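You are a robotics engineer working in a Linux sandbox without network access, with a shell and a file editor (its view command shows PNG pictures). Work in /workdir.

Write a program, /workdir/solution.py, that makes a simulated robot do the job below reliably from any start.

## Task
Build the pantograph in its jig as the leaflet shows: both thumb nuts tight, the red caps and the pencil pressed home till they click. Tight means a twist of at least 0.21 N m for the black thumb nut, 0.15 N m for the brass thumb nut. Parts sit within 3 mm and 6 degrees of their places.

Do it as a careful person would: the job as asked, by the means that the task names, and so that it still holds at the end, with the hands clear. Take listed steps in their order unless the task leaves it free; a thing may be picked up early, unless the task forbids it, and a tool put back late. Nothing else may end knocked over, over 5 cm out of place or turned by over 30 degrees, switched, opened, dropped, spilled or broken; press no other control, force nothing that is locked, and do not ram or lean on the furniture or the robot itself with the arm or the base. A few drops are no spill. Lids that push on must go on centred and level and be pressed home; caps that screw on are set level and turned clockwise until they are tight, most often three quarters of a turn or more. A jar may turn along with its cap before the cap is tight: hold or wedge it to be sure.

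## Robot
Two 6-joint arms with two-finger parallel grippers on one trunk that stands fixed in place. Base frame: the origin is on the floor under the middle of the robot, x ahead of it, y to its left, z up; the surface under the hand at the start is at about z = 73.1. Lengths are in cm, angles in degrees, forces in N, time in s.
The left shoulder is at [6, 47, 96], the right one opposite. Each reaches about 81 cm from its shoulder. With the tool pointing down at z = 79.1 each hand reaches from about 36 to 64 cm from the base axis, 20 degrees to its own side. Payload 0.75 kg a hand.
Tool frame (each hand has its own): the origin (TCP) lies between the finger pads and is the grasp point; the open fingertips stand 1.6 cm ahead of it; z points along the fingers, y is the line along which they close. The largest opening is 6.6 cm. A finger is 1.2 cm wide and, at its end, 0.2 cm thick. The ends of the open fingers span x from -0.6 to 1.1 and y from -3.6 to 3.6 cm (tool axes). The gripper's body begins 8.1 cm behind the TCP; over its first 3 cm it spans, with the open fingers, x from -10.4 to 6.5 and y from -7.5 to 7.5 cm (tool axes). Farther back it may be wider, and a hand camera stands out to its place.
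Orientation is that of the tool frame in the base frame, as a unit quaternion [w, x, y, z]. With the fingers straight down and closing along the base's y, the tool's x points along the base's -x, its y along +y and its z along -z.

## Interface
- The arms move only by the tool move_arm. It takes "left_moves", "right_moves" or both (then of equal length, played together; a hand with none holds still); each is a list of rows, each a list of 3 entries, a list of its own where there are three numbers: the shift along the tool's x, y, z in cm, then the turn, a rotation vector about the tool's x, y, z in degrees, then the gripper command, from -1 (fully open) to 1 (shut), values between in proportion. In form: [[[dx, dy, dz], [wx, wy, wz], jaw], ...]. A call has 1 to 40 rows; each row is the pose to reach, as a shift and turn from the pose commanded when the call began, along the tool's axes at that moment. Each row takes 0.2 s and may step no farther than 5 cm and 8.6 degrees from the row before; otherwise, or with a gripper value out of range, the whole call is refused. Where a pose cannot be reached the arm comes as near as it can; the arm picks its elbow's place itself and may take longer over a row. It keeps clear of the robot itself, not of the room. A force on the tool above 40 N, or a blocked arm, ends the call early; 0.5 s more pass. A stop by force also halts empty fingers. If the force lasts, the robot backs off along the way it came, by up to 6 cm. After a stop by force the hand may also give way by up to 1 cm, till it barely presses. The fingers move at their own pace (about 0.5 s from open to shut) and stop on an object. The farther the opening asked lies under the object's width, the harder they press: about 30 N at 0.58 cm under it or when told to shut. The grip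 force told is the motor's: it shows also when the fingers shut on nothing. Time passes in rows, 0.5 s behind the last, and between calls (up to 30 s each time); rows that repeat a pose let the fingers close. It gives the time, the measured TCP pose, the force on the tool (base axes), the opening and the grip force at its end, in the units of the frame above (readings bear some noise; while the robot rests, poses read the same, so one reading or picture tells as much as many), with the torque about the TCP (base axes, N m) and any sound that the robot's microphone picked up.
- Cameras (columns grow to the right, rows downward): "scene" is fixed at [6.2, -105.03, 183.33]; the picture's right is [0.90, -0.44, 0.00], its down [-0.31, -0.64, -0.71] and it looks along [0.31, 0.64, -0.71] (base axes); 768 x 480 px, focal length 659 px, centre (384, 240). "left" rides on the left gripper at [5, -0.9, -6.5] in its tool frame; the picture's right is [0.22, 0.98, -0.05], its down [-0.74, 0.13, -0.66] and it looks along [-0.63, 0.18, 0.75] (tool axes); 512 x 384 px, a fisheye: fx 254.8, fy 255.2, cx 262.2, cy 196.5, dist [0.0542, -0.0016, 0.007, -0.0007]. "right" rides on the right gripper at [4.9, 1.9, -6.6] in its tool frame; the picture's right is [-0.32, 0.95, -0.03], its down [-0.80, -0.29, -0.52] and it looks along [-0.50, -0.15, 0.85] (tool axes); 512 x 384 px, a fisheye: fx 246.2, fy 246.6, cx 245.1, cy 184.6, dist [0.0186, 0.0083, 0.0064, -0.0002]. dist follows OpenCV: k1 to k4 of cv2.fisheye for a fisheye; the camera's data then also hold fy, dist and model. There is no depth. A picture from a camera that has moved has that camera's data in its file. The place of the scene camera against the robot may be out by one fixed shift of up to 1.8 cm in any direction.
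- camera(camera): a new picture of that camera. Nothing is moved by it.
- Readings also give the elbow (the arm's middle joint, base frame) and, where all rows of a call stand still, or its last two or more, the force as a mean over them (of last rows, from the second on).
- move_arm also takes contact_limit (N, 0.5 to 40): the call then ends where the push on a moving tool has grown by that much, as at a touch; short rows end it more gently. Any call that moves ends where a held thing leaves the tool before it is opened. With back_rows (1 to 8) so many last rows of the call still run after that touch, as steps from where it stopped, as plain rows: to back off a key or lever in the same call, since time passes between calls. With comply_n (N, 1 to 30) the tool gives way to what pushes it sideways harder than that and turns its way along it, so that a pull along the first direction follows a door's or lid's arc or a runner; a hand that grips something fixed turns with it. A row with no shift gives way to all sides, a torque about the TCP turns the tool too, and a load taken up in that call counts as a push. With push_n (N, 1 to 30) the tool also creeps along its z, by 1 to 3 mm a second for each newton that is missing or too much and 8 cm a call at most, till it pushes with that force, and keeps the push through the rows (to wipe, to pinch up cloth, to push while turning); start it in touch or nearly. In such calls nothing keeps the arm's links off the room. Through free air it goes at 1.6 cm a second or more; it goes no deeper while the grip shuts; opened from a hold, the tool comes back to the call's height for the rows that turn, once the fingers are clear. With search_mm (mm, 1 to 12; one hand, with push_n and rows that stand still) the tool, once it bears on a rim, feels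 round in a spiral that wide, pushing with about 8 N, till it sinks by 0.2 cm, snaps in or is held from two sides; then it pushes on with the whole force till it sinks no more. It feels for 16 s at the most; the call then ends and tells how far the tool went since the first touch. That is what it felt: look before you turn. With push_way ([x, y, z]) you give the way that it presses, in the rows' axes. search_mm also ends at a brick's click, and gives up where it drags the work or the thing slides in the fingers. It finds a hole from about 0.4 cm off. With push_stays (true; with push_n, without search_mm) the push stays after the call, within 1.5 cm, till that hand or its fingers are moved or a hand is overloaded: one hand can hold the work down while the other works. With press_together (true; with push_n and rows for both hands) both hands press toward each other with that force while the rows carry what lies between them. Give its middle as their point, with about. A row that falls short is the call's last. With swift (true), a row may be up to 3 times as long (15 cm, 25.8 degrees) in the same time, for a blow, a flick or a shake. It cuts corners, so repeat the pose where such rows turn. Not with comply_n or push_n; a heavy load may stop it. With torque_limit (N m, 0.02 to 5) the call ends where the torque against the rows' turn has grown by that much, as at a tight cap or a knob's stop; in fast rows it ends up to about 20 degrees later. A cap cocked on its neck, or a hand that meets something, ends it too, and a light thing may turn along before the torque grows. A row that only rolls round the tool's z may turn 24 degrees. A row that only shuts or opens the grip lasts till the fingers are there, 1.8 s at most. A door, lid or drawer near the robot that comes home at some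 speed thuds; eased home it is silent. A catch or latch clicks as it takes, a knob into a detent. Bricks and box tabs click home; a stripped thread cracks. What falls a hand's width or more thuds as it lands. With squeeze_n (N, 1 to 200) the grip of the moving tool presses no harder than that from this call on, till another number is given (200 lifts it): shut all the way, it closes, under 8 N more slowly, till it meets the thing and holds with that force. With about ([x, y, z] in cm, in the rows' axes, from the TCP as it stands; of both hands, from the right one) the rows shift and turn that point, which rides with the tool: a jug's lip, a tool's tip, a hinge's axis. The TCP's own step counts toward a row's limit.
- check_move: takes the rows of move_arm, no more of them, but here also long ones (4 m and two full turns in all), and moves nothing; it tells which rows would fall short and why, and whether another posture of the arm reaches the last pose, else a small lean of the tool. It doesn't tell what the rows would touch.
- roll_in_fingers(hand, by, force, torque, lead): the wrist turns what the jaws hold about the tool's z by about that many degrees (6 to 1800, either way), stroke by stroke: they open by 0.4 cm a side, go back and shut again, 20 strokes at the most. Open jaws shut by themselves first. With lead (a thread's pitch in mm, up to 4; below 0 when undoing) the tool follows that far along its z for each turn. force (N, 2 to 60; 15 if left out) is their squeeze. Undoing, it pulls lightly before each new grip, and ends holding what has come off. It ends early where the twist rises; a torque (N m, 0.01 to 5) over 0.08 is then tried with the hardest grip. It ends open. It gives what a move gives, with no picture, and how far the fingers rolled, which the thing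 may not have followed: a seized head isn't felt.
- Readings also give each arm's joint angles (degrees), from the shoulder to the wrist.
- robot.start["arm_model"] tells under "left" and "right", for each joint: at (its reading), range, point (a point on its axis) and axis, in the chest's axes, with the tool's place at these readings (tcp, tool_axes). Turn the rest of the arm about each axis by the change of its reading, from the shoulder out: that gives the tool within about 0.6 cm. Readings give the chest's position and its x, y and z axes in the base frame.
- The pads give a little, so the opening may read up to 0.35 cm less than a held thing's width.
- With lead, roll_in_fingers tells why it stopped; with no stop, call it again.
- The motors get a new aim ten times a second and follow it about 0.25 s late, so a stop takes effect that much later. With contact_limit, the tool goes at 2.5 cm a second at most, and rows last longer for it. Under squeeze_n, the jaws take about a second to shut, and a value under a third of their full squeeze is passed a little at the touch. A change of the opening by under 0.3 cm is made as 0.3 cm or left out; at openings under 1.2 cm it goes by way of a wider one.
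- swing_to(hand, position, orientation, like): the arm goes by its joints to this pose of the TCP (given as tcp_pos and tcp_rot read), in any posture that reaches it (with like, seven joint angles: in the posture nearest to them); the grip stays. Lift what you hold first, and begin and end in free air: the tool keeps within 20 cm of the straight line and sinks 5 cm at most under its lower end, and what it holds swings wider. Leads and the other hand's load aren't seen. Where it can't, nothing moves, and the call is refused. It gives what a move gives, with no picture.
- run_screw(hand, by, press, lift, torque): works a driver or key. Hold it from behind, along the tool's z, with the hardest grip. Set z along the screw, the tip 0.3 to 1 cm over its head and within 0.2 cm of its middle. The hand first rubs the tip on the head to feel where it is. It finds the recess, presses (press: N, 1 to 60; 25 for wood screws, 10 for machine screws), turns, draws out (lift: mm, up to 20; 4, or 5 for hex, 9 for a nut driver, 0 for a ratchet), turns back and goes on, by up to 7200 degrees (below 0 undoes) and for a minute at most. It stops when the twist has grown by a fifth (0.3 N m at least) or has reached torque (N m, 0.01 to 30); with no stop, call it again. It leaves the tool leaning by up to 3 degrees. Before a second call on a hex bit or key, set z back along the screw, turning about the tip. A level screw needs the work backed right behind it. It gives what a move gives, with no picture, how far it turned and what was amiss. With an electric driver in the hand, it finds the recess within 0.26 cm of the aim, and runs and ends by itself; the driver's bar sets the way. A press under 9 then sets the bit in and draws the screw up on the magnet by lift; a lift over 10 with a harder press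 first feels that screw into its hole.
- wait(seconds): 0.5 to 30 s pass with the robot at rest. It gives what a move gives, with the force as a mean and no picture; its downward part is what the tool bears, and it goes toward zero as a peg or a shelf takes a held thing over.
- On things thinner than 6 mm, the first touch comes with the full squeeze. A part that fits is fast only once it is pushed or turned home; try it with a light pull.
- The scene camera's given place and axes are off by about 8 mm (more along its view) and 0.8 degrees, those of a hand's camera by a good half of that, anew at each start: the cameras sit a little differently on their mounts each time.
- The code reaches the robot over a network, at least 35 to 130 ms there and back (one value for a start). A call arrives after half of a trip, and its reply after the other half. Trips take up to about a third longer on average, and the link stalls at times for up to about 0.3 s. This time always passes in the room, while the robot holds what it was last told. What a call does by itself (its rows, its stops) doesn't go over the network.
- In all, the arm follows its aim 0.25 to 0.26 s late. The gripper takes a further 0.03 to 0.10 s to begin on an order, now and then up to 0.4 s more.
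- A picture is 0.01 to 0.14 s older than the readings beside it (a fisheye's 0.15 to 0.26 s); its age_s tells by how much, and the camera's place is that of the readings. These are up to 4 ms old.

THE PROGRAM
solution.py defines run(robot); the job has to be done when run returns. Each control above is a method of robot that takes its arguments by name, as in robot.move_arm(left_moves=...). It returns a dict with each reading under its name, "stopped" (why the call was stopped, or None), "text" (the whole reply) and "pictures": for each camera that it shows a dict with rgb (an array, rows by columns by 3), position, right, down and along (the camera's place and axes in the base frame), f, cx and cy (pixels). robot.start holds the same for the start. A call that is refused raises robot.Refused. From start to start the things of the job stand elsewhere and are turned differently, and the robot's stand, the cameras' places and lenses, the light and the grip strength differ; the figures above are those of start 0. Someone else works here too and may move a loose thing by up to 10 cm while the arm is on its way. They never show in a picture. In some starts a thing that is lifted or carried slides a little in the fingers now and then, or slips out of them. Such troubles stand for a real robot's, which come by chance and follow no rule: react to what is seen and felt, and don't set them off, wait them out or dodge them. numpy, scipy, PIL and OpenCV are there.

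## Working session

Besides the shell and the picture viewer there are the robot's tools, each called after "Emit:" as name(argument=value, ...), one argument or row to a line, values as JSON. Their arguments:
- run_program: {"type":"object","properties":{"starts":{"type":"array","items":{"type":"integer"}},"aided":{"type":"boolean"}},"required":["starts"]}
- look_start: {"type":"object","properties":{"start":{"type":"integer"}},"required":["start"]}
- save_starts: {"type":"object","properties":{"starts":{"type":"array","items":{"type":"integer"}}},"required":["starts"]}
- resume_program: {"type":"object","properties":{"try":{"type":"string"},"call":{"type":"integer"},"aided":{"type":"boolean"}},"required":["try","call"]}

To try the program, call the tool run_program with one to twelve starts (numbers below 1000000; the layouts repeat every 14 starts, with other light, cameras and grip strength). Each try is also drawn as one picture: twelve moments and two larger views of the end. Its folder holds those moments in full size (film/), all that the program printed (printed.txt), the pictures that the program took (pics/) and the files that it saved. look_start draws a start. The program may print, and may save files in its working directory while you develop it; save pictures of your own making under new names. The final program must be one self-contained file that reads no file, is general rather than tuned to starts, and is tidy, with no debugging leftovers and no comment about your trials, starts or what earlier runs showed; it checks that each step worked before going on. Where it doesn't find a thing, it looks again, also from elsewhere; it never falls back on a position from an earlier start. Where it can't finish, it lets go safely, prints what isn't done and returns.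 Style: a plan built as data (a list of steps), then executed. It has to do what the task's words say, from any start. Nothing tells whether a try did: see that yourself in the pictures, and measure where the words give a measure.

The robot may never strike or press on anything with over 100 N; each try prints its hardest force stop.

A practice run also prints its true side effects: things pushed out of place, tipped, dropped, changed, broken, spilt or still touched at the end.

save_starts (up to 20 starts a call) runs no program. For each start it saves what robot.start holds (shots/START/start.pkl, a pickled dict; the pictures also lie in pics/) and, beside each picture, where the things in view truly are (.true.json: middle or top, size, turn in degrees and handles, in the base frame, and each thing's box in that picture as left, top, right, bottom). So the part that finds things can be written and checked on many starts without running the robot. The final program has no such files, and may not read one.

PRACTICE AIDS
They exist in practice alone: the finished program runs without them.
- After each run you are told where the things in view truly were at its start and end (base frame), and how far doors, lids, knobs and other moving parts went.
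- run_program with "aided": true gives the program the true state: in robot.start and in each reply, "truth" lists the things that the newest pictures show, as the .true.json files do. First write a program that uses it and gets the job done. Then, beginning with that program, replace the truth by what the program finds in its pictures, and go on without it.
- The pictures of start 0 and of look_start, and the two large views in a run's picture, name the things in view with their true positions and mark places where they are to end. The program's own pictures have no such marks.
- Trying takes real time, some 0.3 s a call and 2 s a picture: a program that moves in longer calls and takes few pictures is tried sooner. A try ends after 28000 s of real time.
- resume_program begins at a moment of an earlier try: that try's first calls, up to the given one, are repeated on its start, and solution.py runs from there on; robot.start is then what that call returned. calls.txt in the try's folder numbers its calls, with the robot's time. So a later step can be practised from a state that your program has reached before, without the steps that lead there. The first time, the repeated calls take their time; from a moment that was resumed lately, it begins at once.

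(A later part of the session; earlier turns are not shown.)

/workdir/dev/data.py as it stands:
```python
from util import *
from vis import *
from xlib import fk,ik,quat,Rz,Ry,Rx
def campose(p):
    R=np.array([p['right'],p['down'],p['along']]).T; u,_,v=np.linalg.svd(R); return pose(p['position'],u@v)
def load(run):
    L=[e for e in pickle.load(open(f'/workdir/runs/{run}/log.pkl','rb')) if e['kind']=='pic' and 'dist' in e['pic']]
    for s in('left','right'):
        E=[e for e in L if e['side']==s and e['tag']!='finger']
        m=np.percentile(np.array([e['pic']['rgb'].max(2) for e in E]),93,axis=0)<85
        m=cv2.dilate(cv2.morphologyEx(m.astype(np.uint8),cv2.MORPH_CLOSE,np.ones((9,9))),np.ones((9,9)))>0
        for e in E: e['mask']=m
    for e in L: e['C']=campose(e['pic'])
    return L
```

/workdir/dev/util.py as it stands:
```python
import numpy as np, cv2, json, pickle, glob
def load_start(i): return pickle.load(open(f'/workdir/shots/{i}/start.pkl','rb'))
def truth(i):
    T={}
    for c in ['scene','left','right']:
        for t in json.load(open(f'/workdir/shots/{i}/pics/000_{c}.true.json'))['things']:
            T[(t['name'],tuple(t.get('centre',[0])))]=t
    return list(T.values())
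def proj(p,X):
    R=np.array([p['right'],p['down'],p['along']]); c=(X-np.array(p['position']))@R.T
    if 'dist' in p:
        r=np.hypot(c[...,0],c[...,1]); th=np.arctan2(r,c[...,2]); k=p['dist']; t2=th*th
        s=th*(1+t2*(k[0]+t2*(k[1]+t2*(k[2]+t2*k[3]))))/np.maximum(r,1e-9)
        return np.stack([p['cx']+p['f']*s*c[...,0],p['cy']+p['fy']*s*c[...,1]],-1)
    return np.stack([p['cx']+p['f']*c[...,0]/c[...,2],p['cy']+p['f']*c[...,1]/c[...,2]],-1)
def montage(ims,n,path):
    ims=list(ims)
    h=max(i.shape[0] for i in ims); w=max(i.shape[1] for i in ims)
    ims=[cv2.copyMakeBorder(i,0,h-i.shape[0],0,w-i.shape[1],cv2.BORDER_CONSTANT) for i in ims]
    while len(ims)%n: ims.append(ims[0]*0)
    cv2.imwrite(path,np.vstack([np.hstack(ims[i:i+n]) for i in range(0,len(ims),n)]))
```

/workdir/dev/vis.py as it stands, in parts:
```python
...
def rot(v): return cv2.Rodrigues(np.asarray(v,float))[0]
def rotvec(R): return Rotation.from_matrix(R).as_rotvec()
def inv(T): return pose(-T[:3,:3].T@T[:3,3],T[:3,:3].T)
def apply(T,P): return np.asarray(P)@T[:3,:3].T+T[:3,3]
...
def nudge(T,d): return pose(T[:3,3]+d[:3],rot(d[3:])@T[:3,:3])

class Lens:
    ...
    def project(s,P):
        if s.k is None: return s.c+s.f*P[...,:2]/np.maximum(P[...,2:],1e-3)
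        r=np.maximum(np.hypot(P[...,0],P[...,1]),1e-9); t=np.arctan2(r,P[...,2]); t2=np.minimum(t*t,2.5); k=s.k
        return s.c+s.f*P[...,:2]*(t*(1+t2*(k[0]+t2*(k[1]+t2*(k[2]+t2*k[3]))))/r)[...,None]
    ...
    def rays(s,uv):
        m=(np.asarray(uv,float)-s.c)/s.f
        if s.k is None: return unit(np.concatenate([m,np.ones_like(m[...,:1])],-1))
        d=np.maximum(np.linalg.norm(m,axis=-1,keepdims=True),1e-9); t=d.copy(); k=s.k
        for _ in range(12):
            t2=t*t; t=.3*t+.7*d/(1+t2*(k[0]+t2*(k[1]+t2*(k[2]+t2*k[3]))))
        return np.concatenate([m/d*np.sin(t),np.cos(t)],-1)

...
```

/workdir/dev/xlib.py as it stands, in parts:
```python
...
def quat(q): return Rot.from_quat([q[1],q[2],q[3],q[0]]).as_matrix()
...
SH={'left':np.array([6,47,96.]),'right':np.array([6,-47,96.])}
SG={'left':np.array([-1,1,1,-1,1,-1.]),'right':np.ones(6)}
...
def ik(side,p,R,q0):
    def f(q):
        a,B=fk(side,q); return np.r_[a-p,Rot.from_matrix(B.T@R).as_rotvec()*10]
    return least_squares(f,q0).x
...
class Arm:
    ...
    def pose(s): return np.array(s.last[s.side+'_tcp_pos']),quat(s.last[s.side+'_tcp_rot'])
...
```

```bash
cd /workdir/dev; cat > kin2.py <<'E'
from data import *
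from scipy.optimize import least_squares
from xlib import SH,SG
np.set_printoptions(precision=2,suppress=True,linewidth=200)
F=pickle.load(open('kin1.pkl','rb'))
def chain(side,q):
    q=np.radians(q); A=np.eye(3); p=SH[side].copy(); O=[];Z=[]
    for a,ax,l in zip(q,(2,1,1,2,1,2),((0,0,0),(6,0,30),(0,0,20),(0,0,10),(0,0,10.48),(0,0,9.5))):
        O.append(p); Z.append(A[:,ax]); A=A@rot(np.eye(3)[ax]*a); p=p+A@l
    return pose(p,A),np.array(O),np.array(Z)
def grav(side,q):
    T,O,Z=chain(side,q); c=[O[0],.3*O[1]+.7*O[2],(O[2]+O[3])/2,(O[3]+O[4])/2,(O[4]+O[5])/2,apply(T,[-.5,0,-10])]; m=[0,.79,.32,.41,.12,.5]
    return np.array([sum(Z[j]@np.cross(c[k]-O[j],[0,0,-9.81*m[k]/100]) for k in range(j,6)) for j in range(6)])
for name,feat in(('offs',lambda e:np.zeros((6,0))),('sag',lambda e:np.diag(e['g'])[:,1:5]),('sag+sign',lambda e:np.c_[np.diag(e['g'])[:,1:5],np.diag(np.tanh(e['g']/.03))[:,3:5]]),):
  print('=====',name)
  for run in F:
    W=F[run]['W']; E=[e for e in F[run]['E'] if e['qq'][1]<.35]
    for e in E:
        e['qs']=e['q']*SG[e['side']]; e['g']=grav(e['side'],e['qs']); e['f']=feat(e)
        e['S']=np.linalg.cholesky(np.linalg.inv(np.linalg.inv(e['H'])+np.diag([.03]*3+[.002]*3)**2)).T
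    nf=E[0]['f'].shape[1]; n=12+nf
    def err(x,e):
        k=6+n*(e['side']=='right'); y=x[k:k+n]
        C=inv(nudge(W,x[:6]))@chain(e['side'],e['qs']+y[:6]+e['f']@y[12:])[0]@nudge(e['HE'],y[6:12])
        return np.r_[e['T'][:3,3]-C[:3,3],rotvec(e['T'][:3,:3]@C[:3,:3].T)]
    pr=np.r_[5,5,5,1e-4,1e-4,1,np.tile(np.r_[[3]*6,[.5]*3,[.01]*3,[5]*nf],2)]
    r=least_squares(lambda x:np.r_[np.concatenate([e['S']@err(x,e) for e in E]),x/pr],np.zeros(len(pr)),x_scale=pr); x=r.x
    R=np.array([err(x,e) for e in E]); print(run,'cost',round(r.cost),len(E),'mm',R[:,:3].std(0)*10,'deg',np.degrees(R[:,3:].std(0)),'W',nudge(W,x[:6])[:3,3],x[2])
    for k in(6,6+n): y=x[k:k+n]; print('    off',y[:6],'he',y[6:9],np.degrees(y[9:12]),'f',y[12:])
E
time python3 kin2.py
```

```text
===== offs
009_start25 cost 69 56 mm [0.29 0.39 0.32] deg [0.1  0.11 0.05] W [45.54 -4.76 73.47] 0.09589471012745829
    off [ 1.2  -0.23  0.35 -1.32  2.66 -1.03] he [ 0.29 -0.2  -0.65] [ 0.16 -0.51 -0.03] f []
    off [ 0.99  0.13 -0.24 -0.97  0.04 -1.9 ] he [-0.2   0.01 -0.15] [ 0.45 -0.54 -0.08] f []
009_start18 cost 113 54 mm [0.38 0.38 0.41] deg [0.08 0.09 0.07] W [46.24 -9.3  73.89] -0.023376433731800688
    off [-0.3  -0.31  0.32 -1.51 -1.97 -1.76] he [-0.3   0.35  0.37] [ 0.52 -0.7  -0.09] f []
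    off [-0.07  0.58 -0.52 -2.29  2.3  -0.09] he [-0.32  0.46  0.04] [ 0.25 -0.49 -0.07] f []
009_start6 cost 78 58 mm [0.25 0.31 0.41] deg [0.09 0.08 0.05] W [45.69 -3.11 73.33] 0.08416486291012361
    off [-0.33  0.16 -0.17  2.72  0.58  1.28] he [-0.15  0.09  0.53] [-0.08 -0.07  0.04] f []
    off [ 0.67 -0.1  -0.04  0.01 -2.2   1.74] he [-0.09  0.18 -0.98] [-0.66 -0.45  0.04] f []
===== sag
009_start25 cost 67 56 mm [0.29 0.39 0.31] deg [0.1  0.11 0.05] W [45.53 -4.75 73.47] 0.10054530653538314
    off [ 1.2  -0.05  0.05 -1.32  2.68 -1.03] he [ 0.3  -0.2  -0.68] [ 0.16 -0.51 -0.03] f [-0.02  0.1  -0.22 -0.25]
    off [ 1.    0.16 -0.25 -0.97  0.06 -1.89] he [-0.2   0.01 -0.16] [ 0.45 -0.54 -0.07] f [-0.    0.    0.07 -0.17]
009_start18 cost 106 54 mm [0.37 0.37 0.39] deg [0.08 0.09 0.06] W [46.25 -9.29 73.89] -0.02896598600403459
    off [-0.28 -0.33  0.21 -1.51 -1.97 -1.75] he [-0.3   0.35  0.37] [ 0.52 -0.7  -0.09] f [ 0.    0.05 -0.08 -0.16]
    off [-0.06  0.98 -0.87 -2.3   2.37 -0.09] he [-0.32  0.46 -0.  ] [ 0.24 -0.46 -0.07] f [-0.04  0.09 -0.25 -0.72]
009_start6 cost 73 58 mm [0.24 0.3  0.4 ] deg [0.09 0.07 0.05] W [45.7  -3.11 73.31] 0.06392728044130008
    off [-0.32  0.37 -0.31  2.71  0.59  1.29] he [-0.15  0.09  0.52] [-0.08 -0.07  0.04] f [-0.02  0.04 -0.04 -0.14]
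    off [ 0.66  0.11 -0.11  0.01 -2.18  1.72] he [-0.09  0.18 -1.02] [-0.66 -0.45  0.04] f [-0.01 -0.   -0.46 -0.37]
===== sag+sign
009_start25 cost 66 56 mm [0.3  0.39 0.31] deg [0.1  0.11 0.04] W [45.53 -4.75 73.47] 0.09929710847256246
    off [ 1.2  -0.06  0.07 -1.32  2.39 -1.04] he [ 0.3  -0.2  -0.68] [ 0.16 -0.51 -0.03] f [-0.02  0.1  -0.4  -0.33  0.02  0.31]
    off [ 1.    0.16 -0.24 -0.97  0.06 -1.89] he [-0.21  0.01 -0.16] [ 0.45 -0.54 -0.07] f [-0.   -0.01 -0.02 -0.34  0.01  0.04]
009_start18 cost 104 54 mm [0.38 0.36 0.39] deg [0.08 0.08 0.06] W [46.24 -9.29 73.88] -0.030493719754499972
    off [-0.28 -0.33  0.22 -1.52 -2.32 -1.74] he [-0.3   0.35  0.37] [ 0.51 -0.7  -0.09] f [ 0.    0.05 -0.34 -0.34  0.03  0.39]
    off [-0.06  0.98 -0.87 -2.3   2.37 -0.09] he [-0.32  0.46 -0.  ] [ 0.24 -0.46 -0.07] f [-0.04  0.09 -0.25 -0.65 -0.   -0.01]
009_start6 cost 72 58 mm [0.24 0.3  0.4 ] deg [0.09 0.07 0.05] W [45.7  -3.11 73.31] 0.06746356264283074
    off [-0.32  0.36 -0.31  2.72  0.62  1.28] he [-0.15  0.09  0.52] [-0.08 -0.07  0.04] f [-0.02  0.04 -0.52 -0.1   0.04 -0.03]
    off [ 0.66  0.1  -0.11  0.02 -2.18  1.72] he [-0.09  0.18 -1.02] [-0.66 -0.44  0.04] f [-0.01 -0.   -0.35 -0.47 -0.01  0.02]
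real	0m15.563s
user	0m20.662s
sys	0m0.032s
```

```bash
cd /workdir/dev
cat >> kin2.py <<'E'
    if name=='offs':
        F[run]['Wf']=nudge(W,x[:6])
        for s,k in(('left',6),('right',6+n)): y=x[k:k+n]; F[run][s]=dict(off=y[:6],HE0=[e for e in E if e['side']==s][0]['HE']); F[run][s]['HE']=nudge(F[run][s]['HE0'],y[6:12])
pickle.dump(F,open('kin2.pkl','wb'))
E
python3 kin2.py >/dev/null; python3 - <<'E'
from data import *
L=[e for e in load('009_start25') if e['tag']=='finger']
ims=[]
for i in (0,5,7,12):
    e=L[i]; print(e['side'],e['r'][e['side']+'_grip_width'])
    im=cv2.resize((255*(e['pic']['rgb'][100:,:,::-1]/255.)**.5).astype(np.uint8),None,fx=1.6,fy=1.6,interpolation=cv2.INTER_CUBIC); ims.append(im)
montage(ims,2,'../tmp/a.png'); print([e['r'][e['side']+'_grip_width'] for e in L])
E
```

```text
left 6.6
left 0.0
right 6.6
right 0.0
[6.6, 5.0, 3.3, 2.01, 0.99, 0.0, 6.6, 6.6, 5.0, 3.3, 2.01, 0.99, 0.0, 6.6]
```

View /workdir/tmp/a.png

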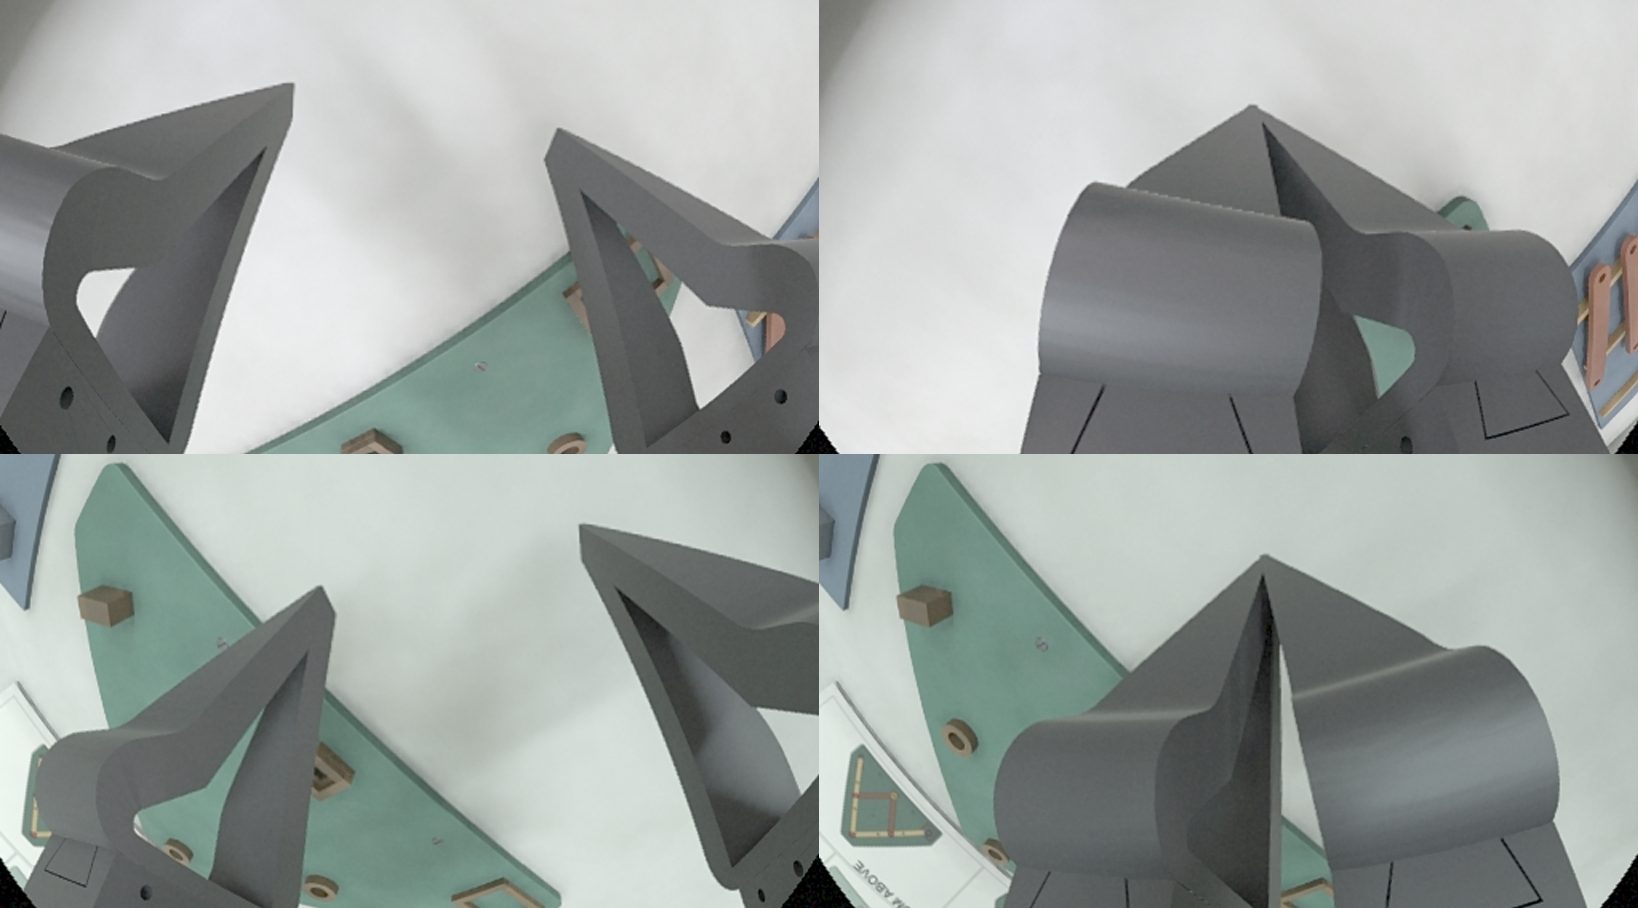

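```bash
cd /workdir/dev; cat > fing1.py <<'E'
from data import *
np.set_printoptions(precision=2,suppress=True,linewidth=200)
K=pickle.load(open('kin2.pkl','rb'))
L=[e for e in load('009_start25') if e['tag']=='finger']
def ray(i,u,v,sg):
    e=L[i]; HE=K['009_start25'][e['side']]['HE']; w=e['r'][e['side']+'_grip_width']
    u=u%819; v=v%454
    d=HE[:3,:3]@Lens(e['pic']).rays(np.array([(u+.5)/1.6-.5,(v+.5)/1.6-.5+100])); o=HE[:3,3].copy()
    return o*[1,sg,1]-[0,w/2,0],d*[1,sg,1]
def tri(*obs):
    A=0;b=0;R=[ray(*o) for o in obs]
    for o,d in R: M=np.eye(3)-np.outer(d,d); A=A+M; b=b+M@o
    p=np.linalg.solve(A,b); return p,np.array([np.linalg.norm(np.cross(p-o,d)) for o,d in R])
print('tip far',*tri((0,293,84,-1),(0,557,129,1),(7,321,586,-1),(7,580,524,1)))
print('tip near',*tri((0,292,120,-1),(0,545,160,1),(7,335,612,-1),(7,581,560,1)))
print('tri apex',*tri((0,266,148,-1),(0,581,190,1),(7,307,652,-1),(7,615,587,1)))
print('concave',*tri((0,165,180,-1),(0,722,245,1),(7,178,728,-1),(7,747,628,1)))
print('under',*tri((0,137,267,-1),(0,708,305,1),(7,207,786,-1),(7,753,707,1)))
print('hole1',*tri((0,66,397,-1),(0,780,396,1),(7,146,891,-1),(7,798,868,1)))
print('tri bottom',*tri((0,170,441,-1),(0,648,446,1),(7,733,864,1)))
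print('base inner',*tri((0,48,328,-1),(5,1295,395,-1),(5,1437,385,1),(12,1164,870,-1),(12,1327,868,1)))
print('base outer',*tri((5,1040,373,-1),(5,1566,358,1),(12,1010,862,-1),(12,1552,822,1)))
print('bump top in',*tri((0,113,168,-1),(0,775,243,1),(5,1308,220,-1),(12,1292,696,1)))
print('bump top out',*tri((5,1095,183,-1),(5,1520,230,1),(12,1050,722,-1),(12,1480,646,1)))
# space carving
xs,ys,zs=np.arange(-2.5,4.2,.1),np.arange(-.5,4,.1),np.arange(-7,2.2,.1)
G=np.stack(np.meshgrid(xs,ys,zs,indexing='ij'),-1).reshape(-1,3); bad=np.zeros(len(G))
for run in K:
    for e in load(run):
        if e['tag']!='finger': continue
        w=e['r'][e['side']+'_grip_width']; Ti=inv(K[run][e['side']]['HE']); m=cv2.erode((e['pic']['rgb'].min(2)>110).astype(np.uint8),np.ones((3,3)))
        for sg in(1,-1):
            uv=np.round(Lens(e['pic']).project(apply(Ti,(G+[0,w/2,0])*[1,sg,1]))).astype(int); ok=((uv>=0)&(uv<[512,384])).all(1)
            bad[ok]+=m[uv[ok,1],uv[ok,0]]
V=(bad<2).reshape(len(xs),len(ys),len(zs))
for k in range(len(zs)-1,15,-5):
    if V[:,:,k].any(): i,j=np.nonzero(V[:,:,k]); print(round(zs[k],1),'x',xs[[i.min(),i.max()]],'y',ys[[j.min(),j.max()]],'y at x=0',ys[np.nonzero(V[25,:,k])[0][[0,-1]]] if V[25,:,k].any() else '')
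E
python3 fing1.py
```

```text
tip far [0.78 0.06 1.57] [0.04 0.01 0.04 0.05]
tip near [-0.11 -0.01  1.46] [0.03 0.03 0.04 0.03]
tri apex [ 0.21  0.2  -0.36] [0.01 0.03 0.04 0.03]
concave [ 2.    0.53 -4.02] [0.04 0.05 0.03 0.04]
under [ 0.75  0.95 -4.27] [0.06 0.07 0.08 0.05]
hole1 [ 1.59  0.22 -6.44] [0.29 0.04 0.07 0.3 ]
tri bottom [-1.63  0.72 -5.65] [0.05 0.03 0.05]
base inner [ 2.    0.7  -6.02] [0.05 0.02 0.04 0.06 0.  ]
base outer [ 2.02  2.55 -6.03] [0.01 0.03 0.02 0.03]
bump top in [ 2.64  0.58 -4.71] [0.04 0.03 0.03 0.03]
bump top out [ 2.48  2.44 -4.4 ] [0.02 0.07 0.11 0.03]
2.1 x [-2.5  0.2] y [0.3 2.5] y at x=0 [0.4 0.5]
1.6 x [-2.5  0.8] y [-0.   2.7] y at x=0 [0.1 0.8]
1.1 x [-2.5  1. ] y [-0.  3.] y at x=0 [0.1 1.1]
0.6 x [-2.5  1.1] y [0.1 3.7] y at x=0 [0.1 1.4]
0.1 x [-2.5  1.3] y [0.1 3.9] y at x=0 [0.1 1.7]
-0.4 x [-2.5  1.4] y [0.2 3.9] y at x=0 [0.2 2. ]
-0.9 x [-2.5  1.6] y [0.2 3.9] y at x=0 [0.2 2.3]
-1.4 x [-2.5  1.7] y [0.3 3.9] y at x=0 [0.3 2.5]
-1.9 x [-2.5  1.8] y [0.3 3.9] y at x=0 [0.3 3. ]
-2.4 x [-2.5  1.9] y [0.4 3.9] y at x=0 [0.4 3.9]
-2.9 x [-2.5  2.1] y [0.4 3.9] y at x=0 [0.4 3.9]
-3.4 x [-2.5  2.3] y [0.5 3.6] y at x=0 [0.5 3.5]
-3.9 x [-2.5  2.4] y [0.5 3.4] y at x=0 [0.5 3.3]
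-4.4 x [-2.5  2.5] y [0.6 3.1] y at x=0 [0.6 0.9]
-4.9 x [-2.5  2.8] y [0.5 3.5] y at x=0 [0.6 0.7]
-5.4 x [-2.5  3.2] y [0.4 3.9] y at x=0 [2.3 3. ]
```

```bash
cd /workdir/dev; python3 - <<'E'
from data import *
from scipy.optimize import least_squares
from xlib import SH,SG
np.set_printoptions(precision=3,suppress=True,linewidth=200)
print({(t['name'],t['tilt']) for i in range(34) for t in truth(i)})
for run in('009_start25','009_start6'):
  L=[e for e in pickle.load(open(f'../runs/{run}/log.pkl','rb')) if e['kind']=='move']
  for s in('left','right'):
    E=[e for e in L if e['side']==s]
    Q=np.array([np.delete(e['r'][s+'_joint angles'],2)*SG[s] for e in E]); P=np.array([e['r'][s+'_tcp_pos'] for e in E]); R=np.array([quat(e['r'][s+'_tcp_rot']) for e in E])
    def f(x):
        q=Q+x[:6]; A=Rotation.from_euler('ZY',q[:,:2],degrees=True).as_matrix(); p=SH[s]+x[6:9]+A@[6+x[9],0,30+x[10]]
        A=A@Rotation.from_euler('Y',q[:,2:3],degrees=True).as_matrix(); p=p+A@[0,0,30+x[11]]; A=A@Rotation.from_euler('ZYZ',q[:,3:],degrees=True).as_matrix(); p=p+A@(x[12:15]+[0,0,19.98])
        return np.c_[p-P,Rotation.from_matrix(A@R.transpose(0,2,1)).as_rotvec(degrees=True)]
    x=least_squares(lambda x:np.r_[f(x).ravel(),x[:12]*10],np.zeros(15)).x; print(s,x,f(x).std(0),f(0*x).std(0))
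    if run.endswith('25') and s=='left':
        for e,q in list(zip(E,Q))[8:40]: print(e['r']['clock'],q,q-ik(s,*e['cmd'],q*SG[s])*SG[s])
E
```

```text
{('green pencil', 0), ('tracer pin', 0), ('anchor block', 0), ('anchor bar', 0), ('green pencil', 4), ('pivot pin', 0), ('pivot cap', 0), ('large compass', 90), ('parts board', 0), ('pencil bar', 0), ('short bar', 0), ('black thumb nut', 0), ('brass thumb nut', 0)}
left [ 0.005 -0.01  -0.006 -0.012 -0.007 -0.016 -0.009  0.002 -0.002 -0.008 -0.007 -0.005 -0.003 -0.003 -0.025] [0.027 0.026 0.035 0.058 0.067 0.057] [0.027 0.027 0.036 0.059 0.068 0.057]
22.3 [-55.2  44.9  70.6  -0.   80.3   0.1] [ 0.105  0.444  0.616  0.    -0.26   0.1  ]
23.5 [-55.2  39.3  70.6  -0.   80.4  -0. ] [ 0.105  2.844  0.616  0.    -0.16  -0.   ]
26.7 [-49.5  38.5  54.1  -7.2  71.4  35.1] [-0.208  1.929  0.315  0.441  0.598 -0.287]
27.8 [-49.3  44.7  54.8  -7.6  70.2  35.4] [-0.008  0.129  1.015  0.041 -0.602  0.013]
28.5 [-49.3  44.9  54.8  -7.6  70.2  35.4] [-0.008  0.329  1.015  0.041 -0.602  0.013]
29.8 [-49.3  39.8  54.3  -7.4  70.8  35.4] [-0.008  3.229  0.515  0.241 -0.002  0.013]
33.9 [-50.8  40.4  69.4   0.3  33.9  -0.6] [ 0.266  0.621 -0.483 -0.422  0.623  0.716]
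35.0 [-50.9  48.   70.    0.4  33.5  -0.9] [ 0.166  0.221  0.117 -0.322  0.223  0.416]
35.8 [-50.9  48.1  70.    0.4  33.4  -0.9] [ 0.166  0.321  0.117 -0.322  0.123  0.416]
37.0 [-51.   42.7  70.5   0.7  33.5  -1.3] [ 0.066  2.921  0.617 -0.022  0.223  0.016]
39.5 [-53.   34.5  78.2 -11.2  28.   17.2] [ 0.135  3.235 -0.608  0.339  0.565 -0.578]
40.7 [-53.   39.6  78.5 -11.3  27.9  17.8] [ 0.135  0.335 -0.308  0.239  0.465  0.022]
41.4 [-53.   39.7  78.5 -11.3  27.9  17.8] [ 0.135  0.435 -0.308  0.239  0.465  0.022]
42.9 [-53.1  34.   79.4 -11.   27.6  17.5] [ 0.035  2.735  0.592  0.539  0.165 -0.278]
47.0 [-46.4  33.2  57.8   0.3  71.8  -0.9] [-0.308  0.934  0.601  0.091 -0.12   0.223]
48.2 [-46.1  40.7  57.2   0.2  72.3  -1. ] [-0.008  0.434  0.001 -0.009  0.38   0.123]
48.9 [-46.1  40.7  57.2   0.2  72.2  -1. ] [-0.008  0.434  0.001 -0.009  0.28   0.123]
50.1 [-46.   35.3  57.1   0.2  72.3  -0.9] [ 0.092  3.034 -0.099 -0.009  0.38   0.223]
55.9 [ -47.2   51.8   43.7   -9.7   64.9 -101.3] [ 0.05   0.756 -0.084  0.467  0.612 -0.12 ]
57.1 [ -47.2   60.4   43.   -10.1   64.7 -101.2] [ 0.05   1.356 -0.784  0.067  0.412 -0.02 ]
57.8 [ -47.2   60.5   42.9  -10.1   64.7 -101.2] [ 0.05   1.456 -0.884  0.067  0.412 -0.02 ]
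59.0 [ -47.2   54.9   42.9  -10.2   64.8 -101.3] [ 0.05   3.856 -0.884 -0.033  0.512 -0.12 ]
66.4 [-47.3  39.3  78.6   4.5  24.1  -7.1] [ 0.002  3.063 -0.186 -0.088  0.307 -0.083]
67.5 [-47.4  44.4  79.3   4.7  23.6  -7.2] [-0.098  0.163  0.514  0.112 -0.193 -0.183]
68.3 [-47.4  44.5  79.3   4.4  23.8  -7.1] [-0.098  0.263  0.514 -0.188  0.007 -0.083]
69.5 [-47.3  39.6  78.7   4.3  24.1  -6.7] [ 0.002  3.363 -0.086 -0.288  0.307  0.317]
72.0 [-47.3  23.   88.1   3.6  46.9 -10.7] [ 0.066  2.571 -0.292  0.021  0.07   0.541]
73.2 [-47.3  28.7  88.2   3.4  47.5 -10.9] [ 0.066  0.271 -0.192 -0.179  0.67   0.341]
73.9 [-47.3  28.7  88.2   3.4  47.5 -10.9] [ 0.066  0.271 -0.192 -0.179  0.67   0.341]
75.2 [-47.3  23.   88.1   3.3  47.4 -11. ] [ 0.066  2.571 -0.292 -0.279  0.57   0.241]
79.0 [-41.6  28.2  94.4 -10.3  17.8  14.9] [-0.102  0.212  0.169  0.189  0.085 -0.101]
80.2 [-41.5  35.9  94.4 -10.8  18.1  15.3] [-0.002 -0.088  0.169 -0.311  0.385  0.299]
right [-0.012 -0.016 -0.008  0.003 -0.009  0.021 -0.014  0.001 -0.004 -0.016 -0.006 -0.008 -0.002  0.001 -0.012] [0.027 0.028 0.03  0.062 0.07  0.062] [0.029 0.028 0.032 0.064 0.07  0.063]
left [ 0.012 -0.01  -0.005 -0.011 -0.004 -0.022 -0.011  0.001 -0.002 -0.011 -0.005 -0.006  0.005 -0.004 -0.016] [0.028 0.029 0.032 0.058 0.062 0.06 ] [0.029 0.029 0.033 0.06  0.063 0.06 ]
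right [-0.008 -0.014 -0.008  0.004 -0.009  0.02  -0.01   0.    -0.003 -0.012 -0.008 -0.005  0.007  0.005 -0.018] [0.023 0.027 0.031 0.056 0.061 0.061] [0.024 0.027 0.032 0.057 0.061 0.061]
```

```bash
mkdir -p /workdir/src; cd /workdir/src; cat > 00_head.py <<'E'
"""Builds the pantograph in its jig.

The jig doubles as a calibration target: a few hand-camera pictures of it give
each arm's joint offsets and camera mount.  From then on every part is found,
and followed in the fingers, by fitting the edges of a small solid model to the
pictures.  PLAN lists the leaflet's steps; each one is carried out and checked.

Lengths are in cm and joint angles in degrees; poses are 4 x 4 matrices.
"""
import itertools
from collections import namedtuple

import cv2
import numpy as np
from scipy.optimize import least_squares
from scipy.spatial import ConvexHull, cKDTree
from scipy.spatial.transform import Rotation


class Failed(Exception):
    """A step, or a part of one, did not work."""


E
cat > 10_geometry.py <<'E'
# ---------------------------------------------------------------- geometry

X, Y, Z = np.eye(3)


def pose(place=(0, 0, 0), axes=np.eye(3)):
    place, axes = np.asarray(place, float), np.asarray(axes)
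    T = np.zeros(np.broadcast_shapes(place.shape[:-1], axes.shape[:-2]) + (4, 4))
    T[..., :3, :3], T[..., :3, 3], T[..., 3, 3] = axes, place, 1
    return T


def turn(axis, degrees):
    """The pose(s) turned about coordinate axis 0, 1 or 2."""
    a = np.radians(degrees)
    T = np.broadcast_to(np.eye(4), np.shape(a) + (4, 4)).copy()
    i, j = (axis + 1) % 3, (axis + 2) % 3
    T[..., i, i] = T[..., j, j] = np.cos(a)
    T[..., j, i], T[..., i, j] = np.sin(a), -np.sin(a)
    return T


def inv(T):
    R = np.swapaxes(T[..., :3, :3], -1, -2)
    return pose(-(R @ T[..., :3, 3:])[..., 0], R)


def apply(T, points):
    points = np.asarray(points, float)
    if points.ndim == 1:
        return T[..., :3, :3] @ points + T[..., :3, 3]
    return points @ np.swapaxes(T[..., :3, :3], -1, -2) + T[..., None, :3, 3]


def length(v):
    return np.linalg.norm(v, axis=-1)


def unit(v):
    return v / np.maximum(length(v), 1e-12)[..., None]


def nudge(T, step):
    """T shifted by step[:3] and turned about its own origin by step[3:] (radians)."""
    step = np.asarray(step, float)
    return pose(T[:3, 3] + step[:3], cv2.Rodrigues(step[3:])[0] @ T[:3, :3])


def difference(A, B):
    """The step that nudges B to A."""
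    spin = Rotation.from_matrix(A[:3, :3] @ B[:3, :3].T).as_rotvec()
    return np.r_[A[:3, 3] - B[:3, 3], spin]


def raised(T, by):
    return pose(np.multiply.outer(by, Z)) @ T


def bearing(v):
    return np.degrees(np.arctan2(v[..., 1], v[..., 0]))


def tilt(T):
    return np.degrees(np.arccos(np.clip(T[..., 2, 2], -1, 1)))


def wrap(angle, period=360):
    return (angle + period / 2) % period - period / 2


# -------------------------------------------------------------- kinematics

SHOULDER = {"left": np.array([6, 47, 96.]), "right": np.array([6, -47, 96.])}
JOINT_SIGN = {"left": np.array([-1, 1, 1, -1, 1, -1.]), "right": np.ones(6)}
JOINT_AXIS = (2, 1, 1, 2, 1, 2)
LINKS = pose([(0, 0, 0), (6, 0, 30), (0, 0, 20), (0, 0, 10), (0, 0, 7), (0, 0, 12.96)])
UPPER_ARM, FOREARM, HAND = np.hypot(6, 30), 30., 19.96
CRANK = np.degrees(np.arctan2(6, 30))
LOWEST = np.array([-175, -85, 2, -175, -105, -175.])
HIGHEST = np.array([175, 70, 178, 175, 126, 175.])


def links(side, q):
    """The frames at the far ends of the six links; the last is the tool's."""
    T, frames = pose(SHOULDER[side]), []
    for j, axis in enumerate(JOINT_AXIS):
        T = T @ turn(axis, q[..., j]) @ LINKS[j]
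        frames.append(T)
    return frames


def forward(side, q):
    return links(side, np.asarray(q, float))[-1]


def jacobian(side, q, point=None):
    """The step (see nudge) of a point that rides on the tool, per degree of each joint."""
    frames = links(side, q)
    point = frames[-1][:3, 3] if point is None else point
    axes = np.array([T[:3, axis] for T, axis in zip(frames, JOINT_AXIS)])
    hubs = np.array([SHOULDER[side]] + [T[:3, 3] for T in frames[:-1]])
    return np.radians(np.c_[np.cross(axes, point - hubs), axes].T)


def inverse(side, T):
    """Joint angles for the tool pose(s), elbow up; NaN where the arm is too short."""
    wrist = T[..., :3, 3] - HAND * T[..., :3, 2] - SHOULDER[side]
    span = length(wrist)
    with np.errstate(invalid="ignore"):
        at_shoulder = np.arccos((UPPER_ARM**2 + span**2 - FOREARM**2) / (2 * UPPER_ARM * span))
        at_elbow = np.arccos((UPPER_ARM**2 + FOREARM**2 - span**2) / (2 * UPPER_ARM * FOREARM))
    q0 = bearing(wrist)
    q1 = np.degrees(np.arccos(wrist[..., 2] / span) - at_shoulder) - CRANK
    q2 = 180 - np.degrees(at_elbow) + CRANK
    rest = turn(1, -q1 - q2) @ turn(2, -q0) @ T
    q3 = wrap(bearing(rest[..., :3, 2]), 180)
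    rest = turn(2, -q3) @ rest
    q4 = np.degrees(np.arctan2(rest[..., 0, 2], rest[..., 2, 2]))
    q5 = np.degrees(np.arctan2(rest[..., 1, 0], rest[..., 1, 1]))
    return np.stack([q0, q1, q2, q3, q4, q5], -1)


def read_joints(side, reply):
    """The joint readings, made finer by the reading of the tool's pose."""
    q = np.delete(reply[side + "_joint angles"], 2) * JOINT_SIGN[side]
    axes = Rotation.from_quat(np.roll(reply[side + "_tcp_rot"], -1)).as_matrix()
    gap = difference(pose(reply[side + "_tcp_pos"], axes), forward(side, q))
    weight = np.repeat([1 / .008, 1 / .0006], 3)
    J = jacobian(side, q) * weight[:, None]
    return q + np.linalg.solve(J.T @ J + np.eye(6) / .03**2, J.T @ (gap * weight))


E
cd ../dev; cat > ylib.py <<'E'
import pickle
np.set_printoptions(precision=2,suppress=True,linewidth=200)
LOG=[]
class XArm:
    def __init__(s,robot,side,q=(10,-5,100,0,60,0.)):
        s.r=robot; s.side=side; s.jaw=-1; s.aim=np.array(q,float); T=forward(side,s.aim)
        s.note(robot.swing_to(hand=side,position=T[:3,3].tolist(),orientation=np.roll(Rotation.from_matrix(T[:3,:3]).as_quat(),1).tolist(),like=np.insert(s.aim*JOINT_SIGN[side],2,0).tolist()),'swing')
    def note(s,r,tag):
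        s.last=r; s.q=read_joints(s.side,r); LOG.append(dict(tag=tag,side=s.side,t=r['clock'],q=s.q,aim=s.aim.copy(),F=np.r_[r[s.side+'_force'],r[s.side+'_ft_torque']],text=r['text']))
    def play(s,Q,tag='',**k):
        for i in range(0,len(Q),40):
            T=inv(forward(s.side,s.aim))@forward(s.side,np.array(Q[i:i+40]))
            r=s.r.move_arm(**{s.side+'_moves':[[t[:3,3].tolist(),Rotation.from_matrix(t[:3,:3]).as_rotvec(degrees=True).tolist(),s.jaw] for t in T]},**k); s.aim=np.array(Q[i:i+40][-1]); s.note(r,tag)
    def to(s,q,tag='',hold=0):
        q=np.array(q,float); d=np.abs(q-s.aim); n=int(max(1,np.ceil(max(d.sum()/6,d[:3].sum()/3))))
        s.play([s.aim+(q-s.aim)*t for t in np.arange(1,n+1)/n]+[q]*hold,tag)
    def wait(s,t=.5,tag='wait'): s.note(s.r.wait(seconds=t),tag)
def run(robot):
    try: main(robot)
    finally: pickle.dump(LOG,open('log.pkl','wb'))
E
cat > x6.py <<'E'
def main(robot):
    b=XArm(robot,'left',(-10,-5,100,0,60,0.)); a=XArm(robot,'right')
    for q in([45,50,60,0,65,0],[42,58,38,0,40,0]):
        q=np.array(q,float); a.to(q-[0,12,0,0,0,0]); a.to(q,'arrive')
        for i in range(50): a.wait()
        for i in range(25): a.to(q,'still')
        for j in range(6):
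            for k in list(range(1,9))+list(range(7,-9,-1))+list(range(-7,1)): a.to(q+np.eye(6)[j]*k*.12,'j%d'%j)
E
cat ../src/00* ../src/10* ylib.py x6.py > ../solution.py
```

```text
(no output)
```

Emit:
run_program(
  starts=[25],
  aided=true,
)

```text
start 25: the program ran to its end; ended at 451 s after 540 calls; force stops 0; side effects: none; picture: runs/010_start25/film.png
truly, at the start (base frame, cm): anchor block middle [52.0, -32.8, 74.5], turned -82.0 degrees; tracer pin middle [49.0, -42.7, 74.8], turned 95.0 degrees; pivot pin middle [37.2, -33.4, 74.8], turned 135.0 degrees; pivot pin middle [39.7, -38.0, 74.8], turned -46.0 degrees; pivot pin middle [39.6, -43.3, 74.8], turned 36.0 degrees; anchor bar middle [71.9, 31.9, 74.3], turned 178.0 degrees; pencil bar middle [70.8, 28.1, 75.0], turned 178.0 degrees; short bar middle [65.7, 23.2, 74.3], turned -8.0 degrees; short bar middle [64.5, 18.9, 74.3], turned -15.0 degrees; black thumb nut middle [54.9, -38.8, 73.8], turned -80.0 degrees; brass thumb nut middle [48.3, -38.5, 73.8], turned 26.0 degrees; pivot cap middle [41.4, -33.6, 73.8], turned -92.0 degrees; pivot cap middle [43.3, -39.3, 73.8], turned 64.0 degrees; pivot cap middle [43.1, -44.1, 73.8], turned -60.0 degrees; green pencil middle [55.3, -42.1, 77.7], turned -175.0 degrees; parts board middle [46.5, -37.0, 75.0], turned -85.0 degrees
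truly, at the end (base frame, cm): anchor block middle [52.0, -32.8, 74.5], turned -82.0 degrees; tracer pin middle [49.0, -42.7, 74.8], turned 95.0 degrees; pivot pin middle [37.2, -33.4, 74.8], turned 135.0 degrees; pivot pin middle [39.7, -38.0, 74.8], turned -46.0 degrees; pivot pin middle [39.6, -43.3, 74.8], turned 36.0 degrees; anchor bar middle [71.9, 31.9, 74.3], turned 178.0 degrees; pencil bar middle [70.8, 28.1, 75.0], turned 178.0 degrees; short bar middle [65.7, 23.2, 74.3], turned -8.0 degrees; short bar middle [64.5, 18.9, 74.3], turned -15.0 degrees; brass thumb nut middle [48.3, -38.5, 73.8], turned 26.0 degrees; pivot cap middle [41.4, -33.6, 73.8], turned -92.0 degrees; pivot cap middle [43.3, -39.3, 73.8], turned 64.0 degrees; pivot cap middle [43.1, -44.1, 73.8], turned -60.0 degrees; green pencil middle [55.3, -42.1, 77.7], turned -175.0 degrees; leaflet middle [80.6, -9.1, 86.2], turned -104.0 degrees; parts board middle [72.4, 25.5, 73.3], turned -91.0 degrees
```

```bash
cd /workdir/dev; cat > plot.py <<'E'
import numpy as np,cv2
def plot(panels,path,w=1400,h=150):
    ims=[]
    for name,series in panels:
        im=np.full((h,w,3),255,np.uint8); ys=np.concatenate([y for x,y in series]); xs=np.concatenate([x for x,y in series]); lo,hi=ys.min(),ys.max()+1e-9
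        for (x,y),c in zip(series,[(0,0,220),(200,0,0),(0,150,0),(0,0,0),(200,0,200)]):
            P=np.c_[(np.array(x)-xs.min())/np.ptp(xs)*(w-10)+5,h-5-(np.array(y)-lo)/(hi-lo)*(h-10)]; cv2.polylines(im,[(P*16).astype(np.int32)],False,c,1,cv2.LINE_AA,4)
        cv2.putText(im,f'{name} {lo:.2f}..{hi:.2f}',(5,14),0,.5,(0,0,0),1); im[-1]=0; ims.append(im)
    cv2.imwrite(path,np.vstack(ims))
E
python3 - <<'E'
import pickle; from plot import *
np.set_printoptions(precision=2,suppress=True,linewidth=200)
L=[e for e in pickle.load(open('../runs/010_start25/log.pkl','rb')) if e['tag'] not in('swing','')]
n=len(L)//2; Q=np.array([e['q']-L[i//n*n]['aim'] for i,e in enumerate(L)]); A=np.array([e['aim']-L[i//n*n]['aim'] for i,e in enumerate(L)]); t=np.array([e['t'] for e in L])
plot([(f'j{j}',[(t,Q[:,j]),(t,A[:,j])]) for j in range(6)],'../tmp/a.png'); print(np.c_[t,Q][:14])
E
```

```text
[[12.7  -0.03  0.1   0.54 -0.02  0.11  0.02]
 [13.8  -0.02  0.21  0.54  0.    0.1   0.02]
 [14.8  -0.02  0.21  0.54  0.    0.1   0.02]
 [15.9  -0.02  0.21  0.54  0.    0.1   0.02]
 [16.9  -0.02  0.21  0.54  0.    0.1   0.02]
 [18.   -0.02  0.21  0.54  0.    0.1   0.02]
 [19.   -0.02  0.21  0.54  0.    0.1   0.02]
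 [20.1  -0.02  0.21  0.54  0.    0.1   0.02]
 [21.1  -0.02  0.21  0.54  0.    0.1   0.02]
 [22.2  -0.02  0.21  0.54  0.    0.1   0.02]
 [23.2  -0.02  0.21  0.54  0.    0.1   0.02]
 [24.2  -0.02  0.21  0.54  0.    0.1   0.02]
 [25.3  -0.02  0.21  0.54  0.    0.1   0.02]
 [26.3  -0.02  0.21  0.54  0.    0.1   0.02]]
```

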